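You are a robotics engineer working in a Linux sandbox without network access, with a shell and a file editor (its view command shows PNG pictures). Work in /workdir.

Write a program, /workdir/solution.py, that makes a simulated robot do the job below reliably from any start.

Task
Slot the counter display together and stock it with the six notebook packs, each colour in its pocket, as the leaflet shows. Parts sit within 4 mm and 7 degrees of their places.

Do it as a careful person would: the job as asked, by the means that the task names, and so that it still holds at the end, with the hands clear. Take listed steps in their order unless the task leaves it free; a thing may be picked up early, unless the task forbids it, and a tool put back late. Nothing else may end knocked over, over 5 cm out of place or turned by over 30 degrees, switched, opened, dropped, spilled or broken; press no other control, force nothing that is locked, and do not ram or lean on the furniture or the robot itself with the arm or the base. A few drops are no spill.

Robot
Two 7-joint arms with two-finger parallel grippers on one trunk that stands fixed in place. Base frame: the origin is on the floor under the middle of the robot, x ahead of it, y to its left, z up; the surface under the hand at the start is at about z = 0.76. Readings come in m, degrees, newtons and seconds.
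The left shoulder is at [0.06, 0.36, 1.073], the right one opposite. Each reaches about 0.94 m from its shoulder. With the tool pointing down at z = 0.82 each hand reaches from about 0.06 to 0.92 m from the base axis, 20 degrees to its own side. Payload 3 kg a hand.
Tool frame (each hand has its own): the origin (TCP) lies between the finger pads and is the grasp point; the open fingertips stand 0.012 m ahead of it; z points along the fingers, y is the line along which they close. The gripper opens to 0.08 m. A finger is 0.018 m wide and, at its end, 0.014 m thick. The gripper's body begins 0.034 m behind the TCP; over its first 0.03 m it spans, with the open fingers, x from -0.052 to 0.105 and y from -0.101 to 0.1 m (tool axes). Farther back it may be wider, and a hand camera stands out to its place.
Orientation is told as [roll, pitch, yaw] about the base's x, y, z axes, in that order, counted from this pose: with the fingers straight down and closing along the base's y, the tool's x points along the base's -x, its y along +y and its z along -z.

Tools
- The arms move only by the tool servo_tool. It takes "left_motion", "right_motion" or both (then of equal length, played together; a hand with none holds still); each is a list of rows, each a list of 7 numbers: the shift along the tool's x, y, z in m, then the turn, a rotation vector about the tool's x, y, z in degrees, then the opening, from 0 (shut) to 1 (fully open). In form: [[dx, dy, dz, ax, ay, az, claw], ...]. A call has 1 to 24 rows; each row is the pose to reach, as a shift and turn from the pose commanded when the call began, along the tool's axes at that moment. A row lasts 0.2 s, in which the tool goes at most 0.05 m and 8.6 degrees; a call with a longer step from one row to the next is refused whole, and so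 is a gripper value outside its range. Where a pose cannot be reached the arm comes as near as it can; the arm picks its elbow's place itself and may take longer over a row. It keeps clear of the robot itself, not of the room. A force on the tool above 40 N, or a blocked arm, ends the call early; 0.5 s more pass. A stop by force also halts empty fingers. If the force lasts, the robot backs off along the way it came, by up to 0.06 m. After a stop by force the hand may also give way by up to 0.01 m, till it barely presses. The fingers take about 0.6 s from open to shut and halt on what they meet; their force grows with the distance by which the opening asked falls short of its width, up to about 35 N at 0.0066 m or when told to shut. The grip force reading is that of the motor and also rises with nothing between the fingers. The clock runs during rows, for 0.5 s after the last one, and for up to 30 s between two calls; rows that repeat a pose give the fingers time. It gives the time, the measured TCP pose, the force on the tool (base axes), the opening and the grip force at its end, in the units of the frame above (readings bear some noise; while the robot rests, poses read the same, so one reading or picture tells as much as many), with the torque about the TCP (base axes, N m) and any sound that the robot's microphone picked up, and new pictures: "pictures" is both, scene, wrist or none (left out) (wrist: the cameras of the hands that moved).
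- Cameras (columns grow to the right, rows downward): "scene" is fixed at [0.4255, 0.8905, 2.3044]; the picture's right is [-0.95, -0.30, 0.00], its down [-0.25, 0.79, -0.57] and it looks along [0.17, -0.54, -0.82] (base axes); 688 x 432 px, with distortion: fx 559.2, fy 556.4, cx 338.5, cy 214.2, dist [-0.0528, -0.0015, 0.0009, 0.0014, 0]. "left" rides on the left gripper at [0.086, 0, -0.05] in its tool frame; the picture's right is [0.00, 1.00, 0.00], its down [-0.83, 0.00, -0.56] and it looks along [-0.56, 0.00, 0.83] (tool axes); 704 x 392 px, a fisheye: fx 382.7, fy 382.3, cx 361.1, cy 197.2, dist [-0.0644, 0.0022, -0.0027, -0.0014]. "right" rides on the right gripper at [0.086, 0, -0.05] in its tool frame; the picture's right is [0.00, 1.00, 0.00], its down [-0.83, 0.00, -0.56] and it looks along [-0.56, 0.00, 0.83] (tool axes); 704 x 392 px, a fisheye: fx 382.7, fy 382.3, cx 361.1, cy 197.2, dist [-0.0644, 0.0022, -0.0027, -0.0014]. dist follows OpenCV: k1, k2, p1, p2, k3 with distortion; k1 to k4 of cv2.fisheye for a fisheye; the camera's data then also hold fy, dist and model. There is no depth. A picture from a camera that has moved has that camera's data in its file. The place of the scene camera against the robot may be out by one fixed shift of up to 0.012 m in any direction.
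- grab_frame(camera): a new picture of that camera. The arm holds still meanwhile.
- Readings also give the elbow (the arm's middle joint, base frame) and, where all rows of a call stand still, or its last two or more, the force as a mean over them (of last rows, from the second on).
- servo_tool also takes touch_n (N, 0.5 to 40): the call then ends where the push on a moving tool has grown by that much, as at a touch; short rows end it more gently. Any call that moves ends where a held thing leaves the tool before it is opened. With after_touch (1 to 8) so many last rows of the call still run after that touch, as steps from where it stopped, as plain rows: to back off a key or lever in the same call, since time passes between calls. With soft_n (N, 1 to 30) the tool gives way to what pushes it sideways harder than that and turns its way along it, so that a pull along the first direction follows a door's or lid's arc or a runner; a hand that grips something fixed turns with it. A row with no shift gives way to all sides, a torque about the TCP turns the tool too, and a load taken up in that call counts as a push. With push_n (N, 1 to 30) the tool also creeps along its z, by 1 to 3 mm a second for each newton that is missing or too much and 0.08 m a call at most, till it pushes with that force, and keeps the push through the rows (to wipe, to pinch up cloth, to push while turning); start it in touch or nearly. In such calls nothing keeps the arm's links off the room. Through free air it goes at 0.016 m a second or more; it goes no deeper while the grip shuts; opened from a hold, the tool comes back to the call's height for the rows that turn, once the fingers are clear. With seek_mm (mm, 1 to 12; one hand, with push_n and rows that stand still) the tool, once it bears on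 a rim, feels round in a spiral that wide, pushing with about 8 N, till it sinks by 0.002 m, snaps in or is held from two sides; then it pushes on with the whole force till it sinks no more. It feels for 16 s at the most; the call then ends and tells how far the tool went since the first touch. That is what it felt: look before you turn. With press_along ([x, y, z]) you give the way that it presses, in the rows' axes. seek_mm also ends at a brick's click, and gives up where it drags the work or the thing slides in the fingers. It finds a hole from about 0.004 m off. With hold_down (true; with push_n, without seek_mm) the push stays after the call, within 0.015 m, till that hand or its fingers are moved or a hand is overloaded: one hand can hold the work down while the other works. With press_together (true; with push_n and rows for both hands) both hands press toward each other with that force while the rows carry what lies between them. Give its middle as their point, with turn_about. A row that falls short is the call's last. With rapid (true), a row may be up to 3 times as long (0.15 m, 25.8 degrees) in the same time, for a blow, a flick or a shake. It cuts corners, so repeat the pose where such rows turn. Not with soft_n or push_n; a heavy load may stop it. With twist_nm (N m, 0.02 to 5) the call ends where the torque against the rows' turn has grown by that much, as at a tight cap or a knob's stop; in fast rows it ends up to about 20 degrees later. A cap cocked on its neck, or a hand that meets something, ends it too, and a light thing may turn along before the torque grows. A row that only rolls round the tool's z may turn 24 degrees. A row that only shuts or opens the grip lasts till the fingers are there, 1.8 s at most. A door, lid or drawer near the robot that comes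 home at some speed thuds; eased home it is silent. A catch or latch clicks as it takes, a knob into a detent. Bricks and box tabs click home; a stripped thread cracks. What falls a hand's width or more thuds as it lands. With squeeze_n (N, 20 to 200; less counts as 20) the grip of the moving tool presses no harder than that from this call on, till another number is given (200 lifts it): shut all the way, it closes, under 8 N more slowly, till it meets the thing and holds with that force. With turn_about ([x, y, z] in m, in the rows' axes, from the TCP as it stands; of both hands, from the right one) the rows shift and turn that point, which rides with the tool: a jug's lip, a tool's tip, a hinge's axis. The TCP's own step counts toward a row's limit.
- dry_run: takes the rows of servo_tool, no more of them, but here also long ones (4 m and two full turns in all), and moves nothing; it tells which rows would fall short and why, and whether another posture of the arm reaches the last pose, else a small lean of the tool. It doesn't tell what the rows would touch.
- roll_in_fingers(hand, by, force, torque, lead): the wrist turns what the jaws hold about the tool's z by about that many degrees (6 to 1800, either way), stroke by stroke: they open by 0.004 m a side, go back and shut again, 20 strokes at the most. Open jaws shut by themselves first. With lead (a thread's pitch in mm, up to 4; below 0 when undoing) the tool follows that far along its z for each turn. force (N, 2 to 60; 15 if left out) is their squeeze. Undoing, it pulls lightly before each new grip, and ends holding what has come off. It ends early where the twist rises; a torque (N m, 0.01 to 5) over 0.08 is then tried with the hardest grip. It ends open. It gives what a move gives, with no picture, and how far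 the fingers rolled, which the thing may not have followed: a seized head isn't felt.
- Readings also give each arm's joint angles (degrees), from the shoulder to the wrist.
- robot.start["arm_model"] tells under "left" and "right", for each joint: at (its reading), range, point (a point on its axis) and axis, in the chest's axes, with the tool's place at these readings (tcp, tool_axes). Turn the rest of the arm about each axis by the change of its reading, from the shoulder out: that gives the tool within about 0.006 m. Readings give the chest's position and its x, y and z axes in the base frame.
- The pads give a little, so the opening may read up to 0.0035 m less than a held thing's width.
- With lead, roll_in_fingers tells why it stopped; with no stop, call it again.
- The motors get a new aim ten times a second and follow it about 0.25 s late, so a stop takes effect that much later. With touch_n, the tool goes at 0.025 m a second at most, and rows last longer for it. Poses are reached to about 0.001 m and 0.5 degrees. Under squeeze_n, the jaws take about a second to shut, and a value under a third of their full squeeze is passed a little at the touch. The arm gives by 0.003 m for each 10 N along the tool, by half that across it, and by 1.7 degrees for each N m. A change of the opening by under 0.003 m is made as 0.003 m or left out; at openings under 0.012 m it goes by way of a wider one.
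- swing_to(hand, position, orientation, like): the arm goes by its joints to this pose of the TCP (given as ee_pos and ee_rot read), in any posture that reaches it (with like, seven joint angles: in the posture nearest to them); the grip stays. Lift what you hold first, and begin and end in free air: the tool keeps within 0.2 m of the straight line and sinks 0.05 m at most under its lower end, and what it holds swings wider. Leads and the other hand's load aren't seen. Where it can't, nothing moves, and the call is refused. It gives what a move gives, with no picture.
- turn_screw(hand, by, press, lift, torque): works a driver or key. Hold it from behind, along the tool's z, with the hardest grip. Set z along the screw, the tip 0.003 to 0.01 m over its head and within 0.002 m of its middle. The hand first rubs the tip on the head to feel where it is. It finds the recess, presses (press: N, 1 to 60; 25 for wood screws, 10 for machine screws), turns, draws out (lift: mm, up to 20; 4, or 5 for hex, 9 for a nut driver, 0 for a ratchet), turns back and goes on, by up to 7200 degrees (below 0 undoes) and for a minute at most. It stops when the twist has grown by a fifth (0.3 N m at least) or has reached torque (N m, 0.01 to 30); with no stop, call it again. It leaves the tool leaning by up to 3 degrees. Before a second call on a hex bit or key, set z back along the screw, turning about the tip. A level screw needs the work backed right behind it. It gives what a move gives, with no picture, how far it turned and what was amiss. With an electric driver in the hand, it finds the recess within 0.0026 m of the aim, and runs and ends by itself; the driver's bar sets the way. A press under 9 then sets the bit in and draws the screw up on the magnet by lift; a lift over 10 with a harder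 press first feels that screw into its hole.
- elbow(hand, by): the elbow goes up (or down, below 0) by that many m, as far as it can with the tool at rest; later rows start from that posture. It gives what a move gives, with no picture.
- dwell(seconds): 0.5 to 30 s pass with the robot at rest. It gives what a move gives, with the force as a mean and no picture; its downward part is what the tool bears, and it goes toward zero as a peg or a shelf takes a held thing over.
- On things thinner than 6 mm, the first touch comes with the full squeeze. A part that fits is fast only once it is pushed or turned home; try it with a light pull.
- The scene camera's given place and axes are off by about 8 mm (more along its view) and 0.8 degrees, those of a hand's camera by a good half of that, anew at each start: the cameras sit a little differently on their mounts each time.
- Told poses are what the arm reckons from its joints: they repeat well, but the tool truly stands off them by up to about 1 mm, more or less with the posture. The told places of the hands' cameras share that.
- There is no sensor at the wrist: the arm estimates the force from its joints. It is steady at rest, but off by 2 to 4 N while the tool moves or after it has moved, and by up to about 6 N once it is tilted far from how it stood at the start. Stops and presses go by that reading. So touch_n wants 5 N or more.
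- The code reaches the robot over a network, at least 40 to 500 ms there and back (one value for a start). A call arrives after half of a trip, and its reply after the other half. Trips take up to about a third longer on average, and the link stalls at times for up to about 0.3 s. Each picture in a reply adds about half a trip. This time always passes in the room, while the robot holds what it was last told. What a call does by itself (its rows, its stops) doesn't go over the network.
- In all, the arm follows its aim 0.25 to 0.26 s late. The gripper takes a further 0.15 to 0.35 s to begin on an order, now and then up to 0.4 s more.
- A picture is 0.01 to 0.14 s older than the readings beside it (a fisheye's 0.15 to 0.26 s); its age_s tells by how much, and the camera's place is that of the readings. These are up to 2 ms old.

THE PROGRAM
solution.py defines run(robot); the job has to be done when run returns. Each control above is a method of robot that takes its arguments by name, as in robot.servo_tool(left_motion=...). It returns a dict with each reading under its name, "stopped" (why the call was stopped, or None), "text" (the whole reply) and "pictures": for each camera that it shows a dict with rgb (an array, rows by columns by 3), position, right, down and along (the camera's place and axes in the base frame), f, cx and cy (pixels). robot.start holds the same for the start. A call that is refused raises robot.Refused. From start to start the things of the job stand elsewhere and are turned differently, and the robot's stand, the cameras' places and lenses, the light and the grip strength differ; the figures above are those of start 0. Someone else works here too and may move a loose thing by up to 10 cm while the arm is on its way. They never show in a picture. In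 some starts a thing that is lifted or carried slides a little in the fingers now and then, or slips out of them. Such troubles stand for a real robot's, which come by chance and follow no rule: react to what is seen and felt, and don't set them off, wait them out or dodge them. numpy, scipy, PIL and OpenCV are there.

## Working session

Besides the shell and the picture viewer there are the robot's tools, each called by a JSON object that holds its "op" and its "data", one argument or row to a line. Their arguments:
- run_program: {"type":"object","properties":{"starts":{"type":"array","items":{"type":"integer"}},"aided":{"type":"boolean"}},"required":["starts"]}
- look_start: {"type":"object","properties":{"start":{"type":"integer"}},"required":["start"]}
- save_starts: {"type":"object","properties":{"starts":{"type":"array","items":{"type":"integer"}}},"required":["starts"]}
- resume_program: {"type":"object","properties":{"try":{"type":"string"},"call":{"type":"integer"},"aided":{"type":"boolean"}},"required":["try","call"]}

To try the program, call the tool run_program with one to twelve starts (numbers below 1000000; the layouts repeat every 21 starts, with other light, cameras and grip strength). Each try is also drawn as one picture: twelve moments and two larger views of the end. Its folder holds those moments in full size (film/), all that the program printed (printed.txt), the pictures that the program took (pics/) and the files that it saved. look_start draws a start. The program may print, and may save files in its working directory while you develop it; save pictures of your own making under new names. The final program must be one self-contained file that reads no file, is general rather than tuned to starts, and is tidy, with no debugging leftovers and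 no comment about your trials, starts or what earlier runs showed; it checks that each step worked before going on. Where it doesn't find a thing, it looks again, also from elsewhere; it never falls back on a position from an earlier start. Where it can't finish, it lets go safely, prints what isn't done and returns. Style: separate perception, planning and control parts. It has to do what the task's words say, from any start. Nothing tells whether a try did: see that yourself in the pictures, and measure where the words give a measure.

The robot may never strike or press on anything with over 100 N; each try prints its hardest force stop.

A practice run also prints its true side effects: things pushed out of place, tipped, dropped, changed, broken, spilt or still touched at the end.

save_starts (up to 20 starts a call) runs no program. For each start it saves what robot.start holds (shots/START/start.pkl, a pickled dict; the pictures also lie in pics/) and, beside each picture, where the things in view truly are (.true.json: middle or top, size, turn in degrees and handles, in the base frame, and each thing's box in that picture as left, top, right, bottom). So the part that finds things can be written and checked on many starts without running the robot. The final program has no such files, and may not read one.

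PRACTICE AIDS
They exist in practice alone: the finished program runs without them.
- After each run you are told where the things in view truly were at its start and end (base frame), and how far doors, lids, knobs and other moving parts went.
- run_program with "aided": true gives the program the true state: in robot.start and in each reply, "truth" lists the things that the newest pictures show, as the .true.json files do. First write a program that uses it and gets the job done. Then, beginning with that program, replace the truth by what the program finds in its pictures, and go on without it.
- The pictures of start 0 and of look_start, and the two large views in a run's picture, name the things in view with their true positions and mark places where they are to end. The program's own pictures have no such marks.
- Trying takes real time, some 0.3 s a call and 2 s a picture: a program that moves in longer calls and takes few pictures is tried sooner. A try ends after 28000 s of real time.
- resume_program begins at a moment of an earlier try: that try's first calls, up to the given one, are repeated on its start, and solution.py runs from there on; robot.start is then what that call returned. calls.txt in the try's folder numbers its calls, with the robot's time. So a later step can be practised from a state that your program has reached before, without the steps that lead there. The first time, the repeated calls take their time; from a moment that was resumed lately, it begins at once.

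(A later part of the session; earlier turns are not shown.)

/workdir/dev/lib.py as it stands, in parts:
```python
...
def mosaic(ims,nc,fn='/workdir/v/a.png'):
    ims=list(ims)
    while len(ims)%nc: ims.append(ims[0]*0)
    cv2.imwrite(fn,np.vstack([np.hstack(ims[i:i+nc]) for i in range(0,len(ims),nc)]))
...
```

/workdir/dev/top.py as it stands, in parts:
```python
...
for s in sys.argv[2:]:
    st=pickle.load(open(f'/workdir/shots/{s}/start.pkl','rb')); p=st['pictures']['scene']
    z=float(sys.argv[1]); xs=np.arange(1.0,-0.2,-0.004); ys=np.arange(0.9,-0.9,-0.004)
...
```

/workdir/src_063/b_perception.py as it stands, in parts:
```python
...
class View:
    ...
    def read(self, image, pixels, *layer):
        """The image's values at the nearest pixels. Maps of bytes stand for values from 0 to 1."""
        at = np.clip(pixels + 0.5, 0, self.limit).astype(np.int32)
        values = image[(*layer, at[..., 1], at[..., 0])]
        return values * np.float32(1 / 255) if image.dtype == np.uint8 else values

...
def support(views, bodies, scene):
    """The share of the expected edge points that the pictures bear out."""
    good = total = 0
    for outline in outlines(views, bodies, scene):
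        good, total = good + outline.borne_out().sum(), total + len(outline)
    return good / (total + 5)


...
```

```bash
cd /workdir && sed -n 1,180p src/c_planning.py; sed -n 330,460p src/a_model.py
```

```text
# ======================================================================================
# PLANNING
# ======================================================================================

DOWN = np.diag([-1.0, 1.0, -1.0, 1.0])          # the tool with its fingers straight down
SIDE = {"left": 1, "right": -1}
OTHER = {"left": "right", "right": "left"}
SHOULDER = {hand: np.array([0.06, 0.36 * SIDE[hand], 1.073]) for hand in HANDS}
UPPER_ARM, FOREARM, FOREARM_KINK, WRIST_OFFSET, WRIST_TO_TCP = 0.3266, 0.3928, 12.0, 0.088, 0.207
LONGEST_STRETCH, SHORTEST_STRETCH, FARTHEST_ACROSS = 0.711, 0.24, 0.22
TWIST_MIDDLE, TWIST_SPAN = -45.0, 157.0         # of the last joint
MOST_BEND, MOST_ROLL = 135.0, 115.0             # between forearm and tool, and about the forearm
STEEPEST = 67.0                                 # the tool's tilt near to things
STAND_OFF = 0.065                               # of a hand that looks at what it is about to grip
APPROACH = (0, 0.015, 0.03, STAND_OFF)          # where its room is checked on the way in
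WAY_IN = 0.008                                  # from fingertips to a part, when they begin to feel their way
HANDS_APART, WRISTS_APART, ARMS_APART = 0.025, 0.2, 0.05
CAMERA_IN_TOOL, CAMERA_DIP = np.array([0.086, 0, -0.05]), 56.0


def tool_pose(position, yaw=0.0, pitch=0.0):
    return pose(position, yaw, pitch) @ DOWN


def backed_off(tool, distance):
    return tool @ pose((0, 0, -distance))


def dot(first, second):
    return (first * second).sum(-1, keepdims=True)


def tilt_of(tools):
    """How far the fingers point away from straight down."""
    return np.degrees(np.arccos(np.clip(-tools[..., 2, 2], -1, 1)))


class Wrist:
    """How an arm with its elbow up holds the tool, or each of several tools."""

    def __init__(self, hand, tools):
        axis = tools[..., :3, 2]
        forearm = flange = tools[..., :3, 3] - WRIST_TO_TCP * axis - SHOULDER[hand]
        for _ in range(2):
            out = unit(forearm - dot(forearm, axis) * axis)
            centre = flange - WRIST_OFFSET * out
            length = np.sqrt(dot(centre, centre))
            cosine = (length ** 2 + FOREARM ** 2 - UPPER_ARM ** 2) / (2 * length * FOREARM)
            droop = np.arccos(np.clip(cosine, -1, 1)) + np.radians(FOREARM_KINK)
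            under = unit(centre * centre[..., 2:] / length ** 2 - EZ)
            forearm = centre / length * np.cos(droop) + under * np.sin(droop)
        twist = np.degrees(np.arctan2(-dot(out, tools[..., :3, 1]), -dot(out, tools[..., :3, 0])))[..., 0]
        self.stretch, self.twist = length[..., 0], wrap(SIDE[hand] * twist - TWIST_MIDDLE)
        self.bend = np.degrees(np.arccos(np.clip(dot(forearm, axis)[..., 0], -1, 1)))
        self.roll = np.degrees(np.arccos(np.clip(dot(unit(np.cross(forearm, axis)), unit(np.cross(EZ, centre)))[..., 0], -1, 1)))
        self.forearm, inward = np.zeros(tools.shape), SIDE[hand] * np.cross(axis, out)
        self.forearm[..., :3, :] = np.stack([np.cross(inward, forearm), inward, forearm, centre + SHOULDER[hand]], -1)
        self.forearm[..., 3, 3] = 1


def reaches(hand, tools):
    wrist = Wrist(hand, tools)
    easy = (tilt_of(tools) < 8) | (wrist.roll <= np.minimum(4 * wrist.bend - 45, MOST_ROLL)) & (wrist.bend <= MOST_BEND)
    return (easy & (SHORTEST_STRETCH <= wrist.stretch) & (wrist.stretch <= LONGEST_STRETCH)
            & (np.abs(wrist.twist) <= TWIST_SPAN) & (SIDE[hand] * wrist.forearm[..., 1, 3] >= -FARTHEST_ACROSS))


def within_reach(hand, tool):
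    """The pose, drawn toward the shoulder as far as the arm's length demands."""
    for _ in range(6):
        excess = Wrist(hand, tool).stretch - LONGEST_STRETCH
        if excess <= 0:
            break
        tool = pose(unit((SHOULDER[hand] - tool[:3, 3]) * (1, 1, 0)) * (excess + 0.0003)) @ tool
    return tool


def leg(hand, start, end, step=0.04, turn=7.5):
    """Poses along a straight line, with the tool turning the way round that the wrist can go."""
    def coordinates(tool):
        tilt = unit(np.cross(-EZ, tool[:3, 2])) * tilt_of(tool)
        out = tool[:3, 3] - SHOULDER[hand]
        middle = np.degrees(np.arctan2(out[1], out[0])) + TWIST_MIDDLE * SIDE[hand]
        yaw = yaw_of(step_pose([0, 0, 0, *-tilt]) @ tool @ DOWN)
        return np.r_[tool[:3, 3], tilt[:2], middle + wrap(yaw - middle)]

    first, change = coordinates(start), coordinates(end) - coordinates(start)
    if gap_between(start, end)[1] < 10:
        change[5] = wrap(change[5])
    count = int(max(np.linalg.norm(change[:3]) / step, np.linalg.norm(change[3:]) / turn)) + 1
    return [step_pose([*values[:5], 0]) @ pose(yaw=values[5]) @ DOWN
            for values in (first + change * (i + 1) / count for i in range(count))]


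def box_gaps(first, second, poses):
    """For each pose of the first boxes in the frame of the second, a lower bound of their
    distance, from the axes that may separate them. Boxes come as (lows, highs)."""
    turns = poses[:, :3, :3]
    own, eye = turns.transpose(0, 2, 1), np.broadcast_to(np.eye(3), turns.shape)
    mixed = np.cross(eye[:, :, None], own[:, None] + (1e-7, 2e-7, 3e-7)).reshape(-1, 9, 3)
    axes = np.concatenate([eye, own, unit(mixed)], axis=1)
    middles = (first[0] + first[1]) / 2 @ own + poses[:, None, :3, 3]
    at_first = axes @ middles.transpose(0, 2, 1)
    half_first = np.abs(axes @ turns) @ (first[1] - first[0]).T / 2
    at_second, half_second = axes @ (second[0] + second[1]).T / 2, np.abs(axes) @ (second[1] - second[0]).T / 2
    gaps = np.abs(at_first[..., None] - at_second[:, :, None]) - half_first[..., None] - half_second[:, :, None]
    return gaps.max(1).min((1, 2))


def clearance(movers, poses, scene, most=0.06):
    """For each pose, the room between the scene and the bodies that ride in that pose's frame."""
    poses = np.reshape(poses, (-1, 4, 4))
    room = np.full(len(poses), most)
    for mover, body in itertools.product(movers, scene):
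        relative = inverse(body.pose) @ poses @ mover.pose
        middles = relative[:, :3, :3] @ mover.shape.middle + relative[:, :3, 3]
        outside = np.maximum(np.abs(middles - body.shape.middle) - body.shape.size / 2, 0)
        near = np.linalg.norm(outside, axis=1) - np.linalg.norm(mover.shape.size) / 2 < room
        if near.any():
            gaps = box_gaps((mover.shape.lows, mover.shape.highs), (body.shape.lows, body.shape.highs),
                            relative[near])
            room[near] = np.minimum(room[near], gaps)
    return room


def arm_room(hand, tools, scene):
    """The room that the forearm has, with the tool in each of these poses."""
    return clearance([Body("forearm", np.eye(4), LOWER_ARM)], Wrist(hand, np.array(tools)).forearm, scene, 0.02)


def arms_apart(*tools):
    """The room between the two arms, for each pair of poses of the left tool and the right one."""
    links = [((Body("forearm", np.eye(4), LOWER_ARM), Wrist(hand, poses).forearm), (Body("palm", np.eye(4), PALM), poses))
             for hand, poses in zip(HANDS, tools)]
    return np.min([clearance([left], np.linalg.inv(at_right) @ at_left, [right], 0.1)
                   for (left, at_left), (right, at_right) in itertools.product(*links)], axis=0)


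def room_for(body, places, scene, most=0.06):
    """The room that a body would have in each of these places."""
    return clearance([Body(body.kind, np.eye(4), body.shape)], places, scene, most)


def hand_movers(opening, hold=None):
    """The bodies that ride with a tool: the hand, and what it holds."""
    movers = hand_bodies(np.eye(4), opening)
    return movers + [Body(hold.part.kind, inverse(hold.grip))] if hold else movers


def route(hand, start, goal, movers, scene):
    """Up, across and down, at the lowest height that leaves enough room. Returns the poses and that room."""
    floor, scene = max(start[2, 3], goal[2, 3]), [*scene, TABLE]
    at_start, at_goal = clearance(movers, [start, goal], scene)
    wanted, best = min(0.04, 0.9 * at_goal), None
    for height in np.arange(floor, max(1.33, floor + 0.01), 0.02):
        corners = [start, *(within_reach(hand, raised(end, height - end[2, 3])) for end in (start, goal)), goal]
        pairs = list(zip(corners, corners[1:]))
        up, across, down = (clearance(movers, leg(hand, *pair, 0.012, 4), scene).min() for pair in pairs)
        up -= min(at_start, 0)
        room = min(across, wanted) + 3 * min(up, down, 0)
        if best is None or room > best[0] + 0.002:
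            best = room, min(across, up, down), pairs
        if room >= wanted or across >= wanted and up < 0:
            break
    _, room, pairs = best
    path = [tool for pair in pairs if max(gap_between(*pair)) > 1e-4 for tool in leg(hand, *pair)]
    return [within_reach(hand, tool) for tool in path[:-1]] + [goal], room


def way_out(part, tool, movers, scene):
    """The shift that lifts a gripped part from among the things round it."""
    axes = [axis * np.sign(axis[2]) for axis in part.pose[:3, :3].T]
    ways = [way for way in (*axes, EZ, -tool[:3, 2]) if way[2] > 0.5]

    def room_along(start, way):
        path = [pose(way * lift) @ start for lift in np.arange(0.006, 0.12, 0.008)]
        return np.minimum(clearance(movers, path, scene), 0.001).mean()

    return steps + [Step("post", post_place(x)) for x in HOLE_X] + [Step("header", HEADER_PLACE)]


class Body:
    """A thing in the room, where it is believed to be."""

    def __init__(self, kind, place, shape=None):
        self.kind, self.pose = kind, place
        self.shape = shape or SHAPES[kind]
        self.colour = KIND_COLOUR.get(kind, "wood")
        self.name = kind
        self.snags = []                 # grips that did not work
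        self.misses = 0                 # how often it did not go into its place
        self.homes = []                 # poses that it may fall into
        self.fallen = False

    @property
    def middle(self):
        return apply(self.pose, self.shape.middle)

    @property
    def thin(self):
        return self.shape.size[1] == PLATE

    @property
    def reversible(self):
        """Whether it may go in either way round. A plain board stays the way it came, unless it has fallen."""
        plain_board = self.kind in BOARD_HEIGHT and self.kind not in PRINTED
        return self.kind == "post" or "riser" in self.kind or plain_board and self.fallen


TABLE = Body("table", pose((0, 0, TABLE_Z)), Shape().fill([0.3, -1.5, -0.1], [1.5, 1.5, 0]))


def half_turns(shape):
    """The turns that bring a shape's bounding box onto itself."""
    middle = pose(shape.middle)
    rolls = range(0, 360, 90 if abs(shape.size[1] - shape.size[2]) < 1e-6 else 180)
    return [middle @ pose(yaw=yaw, roll=roll) @ inverse(middle) for roll in rolls for yaw in (0, 180)]


def same_outline(shape):
    """The turns that bring a shape onto itself."""
    corners = shape.corners
    return [turn for turn in half_turns(shape)
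            if np.abs(apply(turn, corners)[:, None] - corners).max(2).min(1).max() < 0.0005]


def turns_of(part):
    """The turns that a part may have in its place."""
    return same_outline(part.shape) if part.reversible else [np.eye(4)]


def turned_like(part, place):
    """The part's pose in that place, the way round that it is now."""
    return max((place @ turn for turn in turns_of(part)), key=lambda turned: np.sum(turned[:3, :3] * part.pose[:3, :3]))


def come_to_rest(shape, place):
    """The pose on the table that a thing tips into from this one."""
    up = place[:3, np.argmax(np.abs(place[2, :3]) / shape.size)]
    turn = Rotation.align_vectors([EZ], [up * np.sign(up[2])])[0].as_rotvec(degrees=True)
    middle = pose(apply(place, shape.middle))
    place = middle @ step_pose([0, 0, 0, *turn]) @ inverse(middle) @ place
    return raised(place, TABLE_Z - apply(place, shape.corners)[:, 2].min())


def stood_up(place):
    """The pose of a part that leans a little, set upright on its foot. Other poses stay."""
    return pose(place[:3, 3], yaw_of(place)) if place[2, 2] > np.cos(np.radians(7)) else place


def as_gripped(part):
    """The pose in which a part is gripped: the fingers set a leaning plate upright on their way in."""
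    lean = np.degrees(np.arcsin(np.clip(part.pose[2, 1], -1, 1)))
    return part.pose @ pose(roll=-lean) if part.thin and abs(lean) < 7 and part.pose[2, 2] > 0.9 else part.pose


def leans(part):
    return part.pose[2, 2] < np.cos(np.radians(1.2))


def loaded(kind, contents=()):
    """A thing that stands on the table, followed by the things that it holds."""
    return [Body(kind, np.eye(4)), *(Body(part, place) for part, place in contents)]


def move_bodies(bodies, motion):
    for body in bodies:
        body.pose = rigid(motion @ body.pose)


def place_bodies(bodies, place):
    """Puts the first body at the place, and takes the others along."""
    move_bodies(bodies, place @ inverse(bodies[0].pose))


FULL_OPENING, FINGER_TIP = 0.08, 0.012


def finger_shape(opening):
    shape = Shape()
    for side in (-1, 1):
        for x, inner, outer, z0, z1 in ((0.009, 0, 0.017, 0.003, FINGER_TIP),
                                        (0.0095, 0, 0.021, -0.009, 0.003),
                                        (0.0105, 0.002, 0.0265, -0.034, -0.009)):
            y0, y1 = sorted((side * (opening / 2 + inner), side * (opening / 2 + outer)))
            shape.fill([-x, y0, z0], [x, y1, z1])
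    return shape


PALM = (Shape()
        .fill([-0.021, -0.102, -0.05], [0.021, 0.102, -0.034])
        .fill([-0.032, -0.104, -0.105], [0.032, 0.104, -0.05])
        .fill([-0.053, -0.04, -0.075], [-0.028, 0.04, -0.034])
        .fill([0.03, -0.015, -0.1], [0.07, 0.015, -0.055])
        .fill([0.065, -0.025, -0.075], [0.106, 0.025, -0.034])
        .fill([-0.05, -0.05, -0.28], [0.05, 0.05, -0.105]))


LOWER_ARM = (Shape()                            # from the wrist, with y toward the other arm
             .fill([-0.055, -0.06, -0.36], [0.055, 0.06, 0.1])
             .fill([-0.05, 0.06, -0.2], [0.05, 0.13, 0.055]))


def hand_bodies(tool, opening):
    return [Body("fingers", tool, finger_shape(opening)), Body("palm", tool, PALM)]
```

View /workdir/start0/pics/000_scene.png

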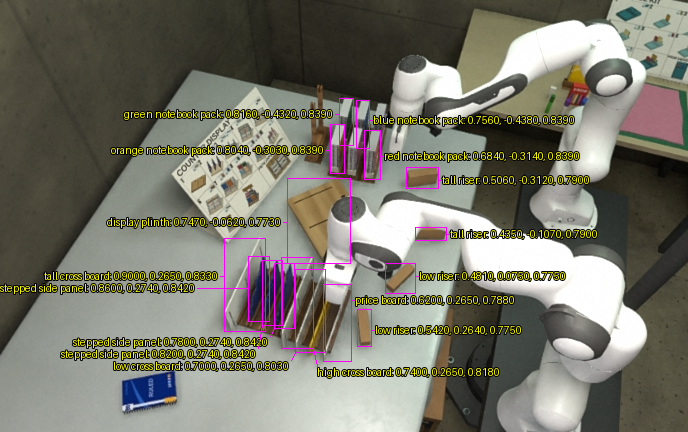

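```bash
cd /workdir && sed -n 520,760p src/c_planning.py; cat dev/edge1.py; cat dev/slips.py | head -30
```

```text
def plan_true_up(post, place, scene, hands):
    """A wide grasp round the top of a leaning post, were it upright, that closes along its lean."""
    closing = np.argmax(np.abs((inverse(place) @ post.pose)[:2, 2]))
    options = [grasp.changed(width=0.032) for grasp in all_grasps("post")
               if grasp.hand in hands and abs(grasp.grip[closing, 1]) > 0.9 and grasp.grip[2, 3] > POST_LENGTH - 0.02]
    return next(iter(usable(options, place, scene, (0, STAND_OFF))), None)


def looking_pose(target, bearing, distance, dip=CAMERA_DIP, tilt=0.0):
    """The tool's pose whose camera sees the target from that far, along that bearing and dip."""
    tool = tool_pose((0, 0, 0), bearing, -tilt)
    ray = pose(yaw=bearing, pitch=dip)[:3, 0]
    return pose(target - distance * ray - apply(tool, CAMERA_IN_TOOL)) @ tool


def plan_lookout(hand, target, bearings, scene, keep_off=(), distances=(0.24, 0.28, 0.32, 0.36, 0.4, 0.45),
                 slants=((45, 0), (35, 12), (60, 0))):
    """Where an empty hand can stand to see the target: near to it, and along a liked bearing."""
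    options = itertools.product(enumerate(bearings), enumerate(distances), enumerate(slants))
    movers = hand_movers(FULL_OPENING)
    for (_, bearing), (_, distance), (_, slant) in sorted(options, key=lambda o: sum(rank for rank, _ in o)):
        tool = looking_pose(target, bearing, distance, *slant)
        if (reaches(hand, tool) and tool[2, 3] > TABLE_Z + 0.06 and clearance(movers, tool, scene)[0] >= 0.03
                and clearance(movers, tool, keep_off, 0.08)[0] >= 0.07):
            return tool
    return None


TABLE_FRONT = 0.39                              # no thing is set down nearer than this
SITE_X, SITE_YAW = 0.53, -90.0
SITE_SHIFT, SITE_TURN = 0.018, 6.0              # how near to the site is near enough
TURNING_ROOM = 0.055                            # the plinth is turned this much nearer, away from the racks


def plan_site(plinth, scene):
    """Where the display is to be built: facing the robot, in reach of both hands, clear of the racks."""
    sites = [pose((SITE_X, y, TABLE_Z), SITE_YAW) for y in np.arange(-0.12, 0.121, 0.01)]
    deep = Body("plinth", pose((0, 0.05, 0)), Shape().block(*plinth.shape.size[:2] + (0, 0.1), PLINTH_TOP))
    room = clearance([deep], sites, scene, 0.06)
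    return sites[int(np.argmax(room - 0.2 * np.abs([site[1, 3] for site in sites])))]


def turn_to(place, goal):
    return wrap(yaw_of(goal) - yaw_of(place))


def swept_by(plinth, site):
    """The room that the plinth takes on its way to the site, and with the fingertips that turn it there."""
    shift, turn = site[:3, 3] - plinth.pose[:3, 3], turn_to(plinth.pose, site)
    wide = Shape().block(*plinth.shape.size[:2] + 0.04 * (abs(turn) > SITE_TURN), PLINTH_TOP)
    return ([Body("plinth", pose(shift * share) @ plinth.pose) for share in np.linspace(0, 1, 6)]
            + [Body("plinth", site @ pose(yaw=-turn * share), wide) for share in np.linspace(0, 1, 2 + int(abs(turn) / 12))])


def leading(flags):
    """How many of the flags are set, from the first one on."""
    return int(np.argmin(np.r_[flags, False]))


def free_run(hand, tools, scene):
    """The first of these poses, as far as the shut hand and its arm have reach and room."""
    tools = np.array(tools)
    free = (clearance(hand_movers(0.0), tools, scene, 0.01) >= 0.008) & (arm_room(hand, tools, scene) >= 0.01)
    return tools[:leading(reaches(hand, tools) & free)]


def plan_drag(plinth, site, scene):
    """Fingertips on the plinth's leading rim draw it toward the site; it lags a little behind them.
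    Returns the hand and its poses."""
    shift = 1.06 * (site[:3, 3] - plinth.pose[:3, 3])
    heading, rim = unit(shift @ plinth.pose[:3, :3]), plinth.shape.size[:2] / 2 - 0.017
    point = apply(plinth.pose, heading / np.max(np.abs(heading[:2]) / rim) + (PLINTH_TOP + FINGER_TIP) * EZ)
    runs = [(hand, free_run(hand, [tool_pose(point + shift * share, yaw * SIDE[hand])
                                   for share in np.linspace(0, 1, 20)], scene))
            for hand, yaw in itertools.product(HANDS, (-90, -45, -135, 0))]
    return max(((hand, run) for hand, run in runs if len(run) > 3), default=None,
               key=lambda option: len(option[1]) - Wrist(option[0], option[1][0]).stretch)


def plan_carry(plinth, site, scene):
    """Both hands take the plinth between their shut fingertips, and turn and slide it toward the site as far as they
    can. At its long sides they keep apart by pushing near opposite corners, which serves only to turn it.
    Returns each hand's poses, which begin and end clear of the plinth, and its last pose."""
    turn, half, shift = turn_to(plinth.pose, site), plinth.shape.size / 2, site[:3, 3] - plinth.pose[:3, 3]
    places = np.array([pose(shift * min(1, share * max(1, abs(turn) / 30))) @ plinth.pose @ pose(yaw=turn * share)
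                       for share in np.linspace(0, 1, 3 + int(abs(turn) / 3 + np.linalg.norm(shift) / 0.01))])

    def hold(hand, out, lever):
        point, options = out * half + np.sign(turn) * lever * np.cross(EZ, out) + (0.014 + FINGER_TIP) * EZ, []
        for yaw in range(0, 360, 30):
            finger = np.abs(out @ pose(yaw=yaw)[:3, :3]) @ (0.009, 0.016, 0)
            pressing, clear = (places @ tool_pose(point + out * (finger + gap), yaw) for gap in (-0.0035 * abs(out[0]), 0.011))
            options.append((min(len(free_run(hand, tools, scene)) for tools in (pressing, clear)), pressing, clear))
        return max(options, key=lambda option: option[0] + SIDE[hand] * option[1][option[0] // 2, 1, 0])

    plans, holds = [], [(EX, 0), (EX, 0.04), (EX, 0.07)] + [(EY, 0.085), (EY, 0.11)] * bool(abs(turn) >= SITE_TURN)
    for (out, lever), sign in itertools.product(holds, (1, -1)):
        counts, pressing, clear = zip(*(hold(hand, sign * SIDE[hand] * out, lever) for hand in HANDS))
        count = min(*counts, leading(arms_apart(*pressing) >= ARMS_APART))
        if count >= 3 and pressing[0][0, 1, 3] > pressing[1][0, 1, 3]:
            paths = [[*(blend(off[0], on[0], share) for share in (0.35, 0.65, 0.85, 1)), *on[:count], on[count - 1], off[count - 1]]
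                     for on, off in zip(pressing, clear)]
            plans.append((dict(zip(HANDS, paths)), places[count - 1]))
    return max(plans, key=lambda plan: len(plan[0]["left"]), default=None)


def plan_touch(part, shifts, scene):
    """A hand and its poses, to draw the part through these shifts with a fingertip on its leading half."""
    for lead in (0.02, 0.035, 0):
        over = part.middle + lead * unit(shifts[-1, :3, 3]) + 0.3 * EZ
        shares = [free_share(point, (point - 0.6 * EZ)[None], part, 0.003)[0]
                  for point in over + 0.007 * np.array([EX, EY, -EX, -EY])]
        if max(shares) == 1:
            continue
        top = over + (FINGER_TIP - 0.6 * min(shares) - 0.003) * EZ
        for hand, tilt, yaw in itertools.product(sorted(HANDS, key=lambda hand: -SIDE[hand] * top[1]),
                                                 (0, 10, 20, 30), range(0, 360, 15)):
            path = shifts @ tool_pose(top, yaw, -tilt)
            if len(free_run(hand, path, scene)) == len(path):
                return hand, path
    return None


def plan_nudge(part, scene, handy):
    """A part that cannot be gripped where it lies is drawn to a place where it is handy, along a way
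    on which it does not tip over. Returns the hand and its poses."""
    others, flat = [body for body in scene if body is not part], come_to_rest(part.shape, part.pose)
    size, least = part.shape.size, min(0.008, room_for(part, part.pose, others)[0] - 0.001)
    ways = [pose(yaw=yaw)[:3, :3] @ flat[:3, np.argmin(np.abs(flat[2, :3]) - size)] for yaw in range(0, 360, 30)]
    ways = [way for way in ways if np.max(np.abs(way @ flat[:3, :3]) / size) * (np.abs(flat[2, :3]) @ size) < 0.62]
    for distance, way in itertools.product((0.02, 0.04, 0.06, 0.08, 0.11, 0.14, 0.18, 0.23), ways):
        shifts, moved = np.array([pose(way * distance * share) for share in np.linspace(0, 1, 11)]), copy.copy(part)
        moved.pose = shifts[-1] @ flat
        if (moved.middle[0] >= TABLE_FRONT and room_for(part, shifts @ part.pose, others).min() >= least
                and room_for(part, moved.pose, others)[0] >= 0.008):
            plan = plan_touch(part, shifts, others)
            if plan and handy(moved, others):
                return plan
    return None


def table_spots(near, span):
    """Places on the strip of table in front of the racks, the nearest first."""
    spots = [pose((x, y, TABLE_Z), yaw) for x in np.arange(TABLE_FRONT, 0.6, 0.025) for y in np.arange(*span, 0.025)
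             for yaw in (0, 90) if (y > span[0] + 0.04 if yaw else x > TABLE_FRONT + 0.02)]
    return sorted(spots, key=lambda spot: np.linalg.norm(spot[:3, 3] - near))


def plan_aside(hold, held, scene):
    """A free spot for a part that is held in that pose, with its lowest face on the table."""
    level = come_to_rest(hold.part.shape, held)
    middle = apply(level, hold.part.shape.middle)
    places = np.array(table_spots(middle, (-0.6, 0.6))) @ pose((-middle[0], -middle[1], -TABLE_Z)) @ level
    rooms = room_for(hold.part, places, scene)
    return next((place for margin in (0.055, 0.02) for place in places[rooms >= margin]
                 if usable([hold], place, scene)), None)


SMALL_PULL, SMALL_TURN = 0.04, 20.0             # well short of putting a rack out of place


def plan_pull(rack, home, scene):
    """Where a rack is to be drawn so that its parts can be taken. The board rack goes back to its
    home later; the others stay, and are drawn only a little."""
    base, origin, yaw = rack[0], home[:3, 3], yaw_of(home)
    if base.kind == "post stand":
        way = unit((SHOULDER["left" if origin[1] > 0 else "right"] - origin) * (1, 1, 0))
        turn = np.clip(wrap(np.degrees(np.arctan2(way[1], way[0])) + 90 - yaw, 180), -SMALL_TURN, SMALL_TURN)
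        places = (pose(origin + way * SMALL_PULL * shift, yaw + turn * share)
                  for shift in (1, 0.75, 0.5) for share in (1, 0.5, 0))
    else:
        pulls = np.arange(0.025, 0.24, 0.01) if base.kind == "board rack" else (0.03, SMALL_PULL)
        places = (home @ pose((0, -pull, 0)) for spare in (0.03, 0.012, 0.002) for pull in pulls
                  if all_handy(rack, home @ pose((0, spare - pull, 0)), scene))
    place = next((place for place in places if room_for(base, place, scene)[0] >= 0.008
                  and plan_handle(rack, place, scene)), base.pose)
    distance, angle = gap_between(base.pose, place)
    return place if distance > 0.005 or angle > 4 else None


def all_handy(rack, place, scene):
    """Whether the rack's parts could be taken from straight above, were it at that place."""
    motion = place @ inverse(rack[0].pose)
    return all(usable([grasp for grasp in plain_grasps(part.kind) if tilt_of(grasp.grip) < 1], motion @ as_gripped(part), scene)
               for part in rack[1:])


def plan_handle(rack, place, scene):
    """The foremost part by which the rack can be slid to that place, and the grasp for it."""
    for part in sorted(rack[1:], key=lambda part: part.middle[0]):
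        options = ways_to_take(part, plain_grasps(part.kind), [*scene, *rack])
        for grasp in usable(options, place @ inverse(rack[0].pose) @ as_gripped(part), scene):
            return grasp.changed(part=part)
    return None
exec(open('/workdir/dev/lib.py').read())
ims=[]
for run in sys.argv[1:]:
    job=load_state(run,10000); m=job.table.mounts
    best=[]
    d=rundir(run)
    for call in grabs(run,0,10000):
        f=picfile(run,call); p=json.load(open(f[:-4]+'.json'))
        al=np.array(p['along']); pos=np.array(p['position'])
        hit=pos+al*(TABLE_Z-pos[2])/al[2]
        best.append((abs(hit[0]-0.3)+0.3*np.linalg.norm(hit-pos),call))
    call=min(best)[1]
    v=view_of(run,call,m)
    im=np.ascontiguousarray(v.rgb[:,:,::-1]).copy()
    for x,c in ((0.2,(255,0,0)),(0.25,(0,255,0)),(0.3,(0,0,255)),(0.35,(0,255,255))):
        pts=np.array([[x,y,TABLE_Z] for y in np.arange(-0.8,0.8,0.02)])
        loc=apply(inverse(v.pose),pts); px=v.project(pts[loc[:,2]>0.05])
        for u,w in px: cv2.circle(im,(int(u),int(w)),1,c,-1)
    cv2.putText(im,f'{run} {call}',(10,20),0,0.6,(255,255,255),1)
    ims.append(im)
mosaic(ims,2)
import re,glob,sys
tot=0
for d in sorted(sum((glob.glob(f'/workdir/runs/{p}*') for p in sys.argv[1:]),[])):
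    try: L=open(d+'/log.txt').read().split('\n')
    except: continue
    out=[];cur=None
    for l in L:
        m=re.match(r'\[\s*(\d+)\s+([\d.]+)\]\s+close_on (.*?) (left|right) \((\S+) (\S+) (\S+) \| .*\) True',l)
        if m: cur=[m.group(3),float(m.group(2)),m.group(5),m.group(7),0,'']; out.append(cur); continue
        m=re.search(r'held (True|False) moved \((\S+) (\S+) (\S+) \| (\S+) (\S+) (\S+)\)',l)
        if m and cur and (abs(float(m.group(4)))>3 or m.group(1)=='False'): cur[5]+=f' slide[{m.group(1)[0]} {m.group(2)},{m.group(4)},{m.group(6)}]'
        m=re.match(r'\[\s*\d+\s+([\d.]+)',l)
        if m and 'STOP' in l and 'left the tool' in l and cur: cur[5]+=f' DROP@{float(m.group(1))-cur[1]:.1f}s'
    tot+=len(out)
    if out: print(d.split('/')[-1],len(out),[f"{i}:{c[0]} x{c[2]} z{c[3]}{c[5]}" for i,c in enumerate(out) if c[5]])
print(tot)
```

```bash
cd /workdir && ls shots | tr '\n' ' '; cat > dev/edge2.py <<'E'
exec(open('/workdir/dev/lib.py').read())
ims=[]
for s in sys.argv[1:]:
    st=pickle.load(open(f'shots/{s}/start.pkl','rb')); p=st['pictures']['scene']
    R=np.array([p['right'],p['down'],p['along']]); K=np.array([[p['f'],0,p['cx']],[0,p.get('fy',p['f']),p['cy']],[0,0,1]])
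    xs=np.arange(1.35,-0.1,-0.004); ys=np.arange(1.0,-1.0,-0.004)
    P=np.stack([*np.meshgrid(xs,ys,indexing='ij'),np.full((len(xs),len(ys)),0.76)],-1).reshape(-1,3)
    c=(P-p['position'])@R.T
    uv,_=cv2.projectPoints(c,np.zeros(3),np.zeros(3),K,np.array(p['dist'],float))
    uv=uv.reshape(len(xs),len(ys),2).astype(np.float32)
    im=cv2.remap(np.ascontiguousarray(p['rgb'][:,:,::-1]),uv[...,0],uv[...,1],cv2.INTER_LINEAR)
    for x in (0.2,0.3,0.4): im[int((1.35-x)/0.004),::4]=(0,0,255)
    for y in (-0.8,-0.7,-0.6,0.6,0.7,0.8): im[::4,int((1-y)/0.004)]=(0,0,255)
    cv2.putText(im,s,(5,20),0,0.7,(0,255,255),2); ims.append(im)
mosaic(ims,3)
E
python dev/edge2.py 0 1 2 3 4 5 6 7 8
```

```text
0 1 10 11 12 13 14 15 16 17 18 19 2 3 4 5 6 7 8 9 
```

View /workdir/v/a.png

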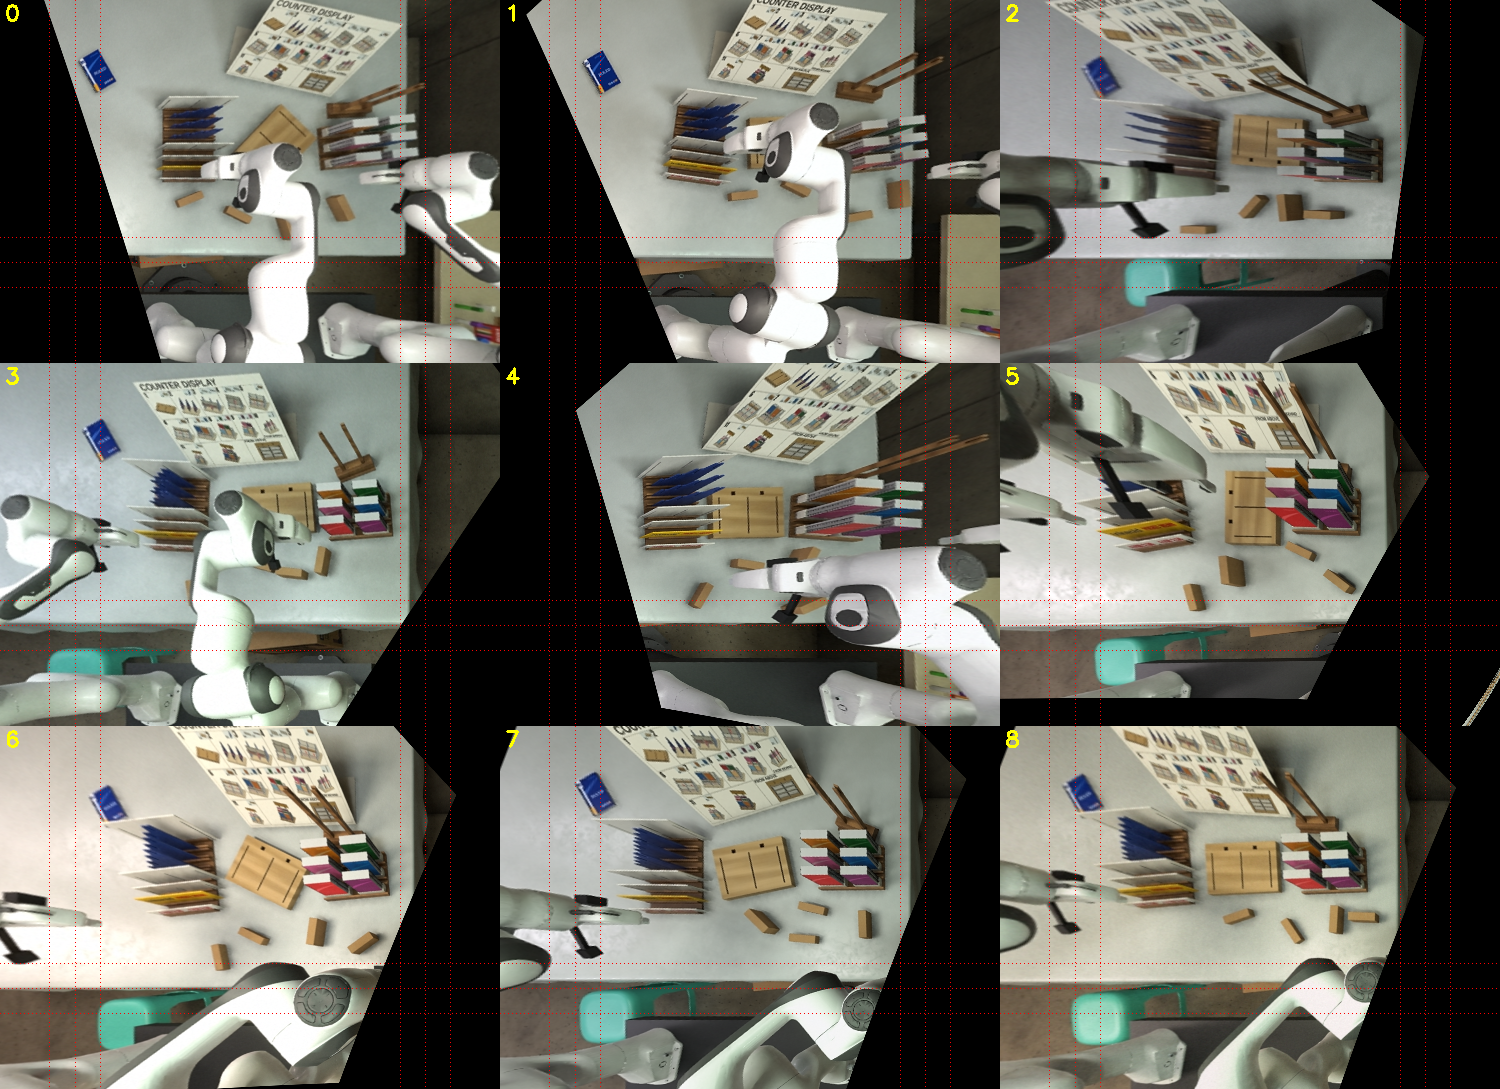

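```bash
cd /workdir && sed -n 1,175p src/b_perception.py; grep -n "^def \|^class " src/b_perception.py src/bb_search.py
```

```text
# ======================================================================================
# PERCEPTION
# ======================================================================================

WORK_AREA = ((0.33, 1.08), (-0.68, 0.68))

# How a thing on the table is first spotted: a colour, the heights at which it shows, its blur,
# where on the thing it is, the thing's possible turns, and how far off the spot may be.
ANY_TURN, HALF_TURN, FACING = range(0, 360, 30), range(0, 180, 30), range(-150, -29, 30)
CLUES = {
    "plinth": ("wood", [0.026], 0.045, (0, 0), ANY_TURN, 0.045),
    "board rack": ("navy", [0.09, 0.12], 0.025, (0, 0.06), FACING, 0.06),
    "pack rack": ("cover", [0.1, 0.13], 0.05, (0, 0), FACING, 0.07),
    "post stand": ("wood", [0.15, 0.18, 0.21, 0.24], 0.004, (0.04, 0), ANY_TURN, 0.025),
    "low riser": ("wood", [0.025], 0.012, (0, 0), HALF_TURN, 0.03),
    "tall riser": ("wood", [0.045], 0.012, (0, 0), HALF_TURN, 0.03),
}


def spread_out(image, blur):
    size = 2 * int(blur) + 1
    return cv2.GaussianBlur(cv2.dilate(image, np.ones((size, size))), (0, 0), blur * 0.7)


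def direction_bins(normals):
    """Which of a view's edge maps goes with each direction across an edge."""
    return np.rint(np.arctan2(normals[..., 1], normals[..., 0]) * (View.BINS / np.pi)).astype(np.int32) % View.BINS


class View:
    """One picture of a hand's fisheye camera, with that camera's place."""

    BINS = 8

    def __init__(self, picture, hand, mount, tools, openings):
        self.hand, self.rgb = hand, np.asarray(picture["rgb"])
        axes = np.array([picture["right"], picture["down"], picture["along"]], float).T
        self.told = np.eye(4)
        self.told[:3, :3] = Rotation.from_matrix(axes).as_matrix()
        self.told[:3, 3] = picture["position"]
        self.pose = self.told @ mount
        self.focus = np.array([picture["f"], picture.get("fy", picture["f"])], np.float32)
        self.centre = np.array([picture["cx"], picture["cy"]], np.float32)
        self.dist = [float(k) for k in picture["dist"][:4]]
        self.limit = np.array(self.rgb.shape[1::-1]) - 1
        self.hands = [body for h in HANDS for body in hand_bodies(tools[h], openings[h])
                      if h != hand or body.kind == "fingers"]
        self.image = np.sqrt(cv2.GaussianBlur(self.rgb.astype(np.float32), (0, 0), 0.7) + 12) * 20
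        self.maps = {}

    def project(self, points):
        return self.project_local(apply(inverse(self.pose), points))

    def project_local(self, local):
        radius = np.hypot(local[..., 0], local[..., 1]) + 1e-9
        angle = np.minimum(np.arctan2(radius, local[..., 2]), 1.4)
        a, (k1, k2, k3, k4) = angle * angle, self.dist
        scale = angle * (1 + a * (k1 + a * (k2 + a * (k3 + a * k4)))) / radius
        return local[..., :2] * scale[..., None] * self.focus + self.centre

    def shows(self, pixels, border=5):
        inside = np.all((pixels >= border) & (pixels <= self.limit - border), axis=-1)
        return inside & (np.linalg.norm(pixels - self.centre, axis=-1) < 0.97 * self.focus[0])

    def read(self, image, pixels, *layer):
        """The image's values at the nearest pixels. Maps of bytes stand for values from 0 to 1."""
        at = np.clip(pixels + 0.5, 0, self.limit).astype(np.int32)
        values = image[(*layer, at[..., 1], at[..., 0])]
        return values * np.float32(1 / 255) if image.dtype == np.uint8 else values

    def chroma(self):
        if "chroma" not in self.maps:
            smooth = cv2.GaussianBlur(self.rgb.astype(np.float32), (0, 0), 1.0) + 2
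            sample = smooth[::6, ::6].reshape(-1, 3)
            tint = np.abs(sample / sample.mean(1, keepdims=True) - 1).max(1)
            grey = sample[(tint < 0.13) & (sample[:, 1] > 70)]
            white = np.median(grey, 0) if len(grey) > 100 else np.array([175.0, 180.0, 172.0])
            red, green, blue = cv2.split(smooth / white.astype(np.float32))
            total = red + green + blue
            self.maps["chroma"] = ((red - green) / total, (blue - green) / total, total / 3)
        return self.maps["chroma"]

    def colour_map(self, colour, blur=0.0):
        """How much each pixel has that colour, from 0 to 1."""
        if (colour, blur) not in self.maps:
            if blur:
                result = cv2.GaussianBlur(self.colour_map(colour), (0, 0), blur)
            else:
                a, b, light = self.chroma()
                if colour == "cover":
                    result = np.max([self.colour_map(c) for row in POCKETS for c in row], axis=0)
                else:
                    a0, b0 = COLOURS[colour]
                    width = 0.045 + 0.2 * np.hypot(a0, b0)
                    result = 1 / (1 + (((a - a0) ** 2 + (b - b0) ** 2) / np.float32(width ** 2)) ** 3)
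                    floor = {"white": 0.3, "wood": 0.12}.get(colour, 0.04)
                    result = (255 * result * np.clip(light / floor - 0.5, 0, 1)).astype(np.uint8)
                result[[0, -1]], result[:, [0, -1]] = 0, 0
            self.maps[colour, blur] = result
        return self.maps[colour, blur]

    def edge_maps(self, blur=0.0):
        """For each direction across an edge, how much of such an edge each pixel shows."""
        if ("edges", blur) not in self.maps:
            if blur:
                result = [spread_out(layer, blur) for layer in self.edge_maps()]
            else:
                gx, gy = (cv2.Sobel(self.image, cv2.CV_32F, *d, scale=0.125) for d in ((1, 0), (0, 1)))
                xx, xy, yy = (cv2.GaussianBlur((p * q).sum(2), (0, 0), 0.7)
                              for p, q in ((gx, gx), (gx, gy), (gy, gy)))
                result = []
                for angle in np.arange(self.BINS) * 2 * np.pi / self.BINS:
                    across = (xx - yy) * np.float32(np.cos(angle)) + xy * np.float32(2 * np.sin(angle))
                    across = np.sqrt(np.maximum(across - 0.4 * (xx + yy), 0))
                    result.append((255 * across / (across + 5)).astype(np.uint8))
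            result = np.array(result)
            result[:, [0, -1]], result[:, :, [0, -1]] = 0, 0
            self.maps["edges", blur] = result
        return self.maps["edges", blur]


def free_share(eye, points, body, margin):
    """How much of the way from the eye to each point is free of the body, grown by the margin."""
    to_local = inverse(body.pose)
    start = apply(to_local, eye)
    ray = apply(to_local, points) - start
    ray = 1 / np.where(np.abs(ray) < 1e-9, 1e-9, ray)

    def entry(lows, highs, rays):
        one, two = (lows - margin - start) * rays[:, None], (highs + margin - start) * rays[:, None]
        enter, leave = np.minimum(one, two).max(2), np.maximum(one, two).min(2)
        return np.where((enter < leave) & (enter < 1) & (leave > 0), enter, 1).min(1)

    lows, highs = body.shape.lows, body.shape.highs
    shares = entry(lows.min(0)[None], highs.max(0)[None], ray)
    crossing = shares < 1
    if len(lows) > 1 and crossing.any():
        shares[crossing] = entry(lows, highs, ray[crossing])
    return shares


def hidden(eye, points, body, margin):
    return free_share(eye, points, body, margin) < 1


def in_sight(view, points, others, own=None):
    keep = view.shows(view.project(points))
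    for body in [*view.hands, *others]:
        if keep.any():
            margin = -0.0003 if body is own else 0.002 if body in view.hands else 0.0007
            keep[keep] = ~hidden(view.pose[:3, 3], points[keep], body, margin)
    return keep


class Outline:
    """The points on a body's edges that a view should show."""

    def __init__(self, view, body, scene, most=400):
        self.view, self.body = view, body
        edges = body.shape.edges
        eye = apply(inverse(body.pose), view.pose[:3, 3])
        facing = np.einsum("nkj,nj->nk", edges[:, (2, 4)], eye - edges[:, 0]) > 0
        edges, facing = edges[facing.any(1)], facing[facing.any(1)]
        keep = in_sight(view, apply(body.pose, edges[:, 0]), {*scene, body}, body)
        edges, facing = edges[keep], facing[keep]
        pixels, along, *across = (view.project(apply(body.pose, edges[:, 0] + offset)) for offset in
                                  (0, edges[:, 1] * 1e-3, edges[:, 3] * 0.1, edges[:, 5] * 0.1))
        normals = unit(along - pixels)[:, ::-1] * (1, -1)
        breadth = np.stack([((p - pixels) * normals).sum(1) * 10 for p in across], 1)
        rim = ~facing.all(1)
        inward = np.where(facing[:, 0], breadth[:, 0], breadth[:, 1])
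        normals[inward > 0] *= -1
        keep = (rim | (np.abs(breadth).min(1) > 3.5)) & (np.linalg.norm(along - pixels, axis=1) > 0.25)
src/b_perception.py:22:def spread_out(image, blur):
src/b_perception.py:27:def direction_bins(normals):
src/b_perception.py:32:class View:
src/b_perception.py:124:def free_share(eye, points, body, margin):
src/b_perception.py:144:def hidden(eye, points, body, margin):
src/b_perception.py:148:def in_sight(view, points, others, own=None):
src/b_perception.py:157:class Outline:
src/b_perception.py:225:def outlines(views, bodies, scene, most=400):
src/b_perception.py:230:def support(views, bodies, scene):
src/b_perception.py:238:def search(views, bodies, scene, frame, spans, budget=4000, finest=1.5):
src/b_perception.py:293:class Freedom:
src/b_perception.py:322:def refine(views, bodies, scene, freedoms, reaches=(4, 2.5, 2)):
src/b_perception.py:348:def fit_near(views, part, beside, scene, frame, spans, freedoms):
src/b_perception.py:366:def on_table(bodies, shift=0.02, turn=10.0):
src/b_perception.py:371:def unsteady(views, shift=0.0005, turn=0.1):
src/b_perception.py:376:def colour_peaks(views, colour, heights, blur, scene, most):
src/b_perception.py:401:def hunt(views, bodies, scene, starts, shift, turn):
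src/b_perception.py:419:def find(views, bodies, scene):
src/b_perception.py:428:def find_loose(views, kinds, scene):
src/b_perception.py:435:def pack_colours(views, packs, scene):
src/bb_search.py:9:class Sketch:
src/bb_search.py:105:def edges_in_space(sketches, near, most):
src/bb_search.py:134:def distinct_lines(lines, most):
src/bb_search.py:144:def line_frame(line):
src/bb_search.py:152:def poses_along(shape, line):
src/bb_search.py:169:def distinct_poses(shape, poses, scores, most):
src/bb_search.py:179:def likely_poses(sketches, shape, near, most):
src/bb_search.py:208:def colours_of(part):
src/bb_search.py:214:def print_shown(views, part, scene):
src/bb_search.py:228:def slot_shown(views, post, scene):
src/bb_search.py:235:def right_way_round(views, part, scene, last):
src/bb_search.py:252:def find_fallen(views, part, scene, near):
```

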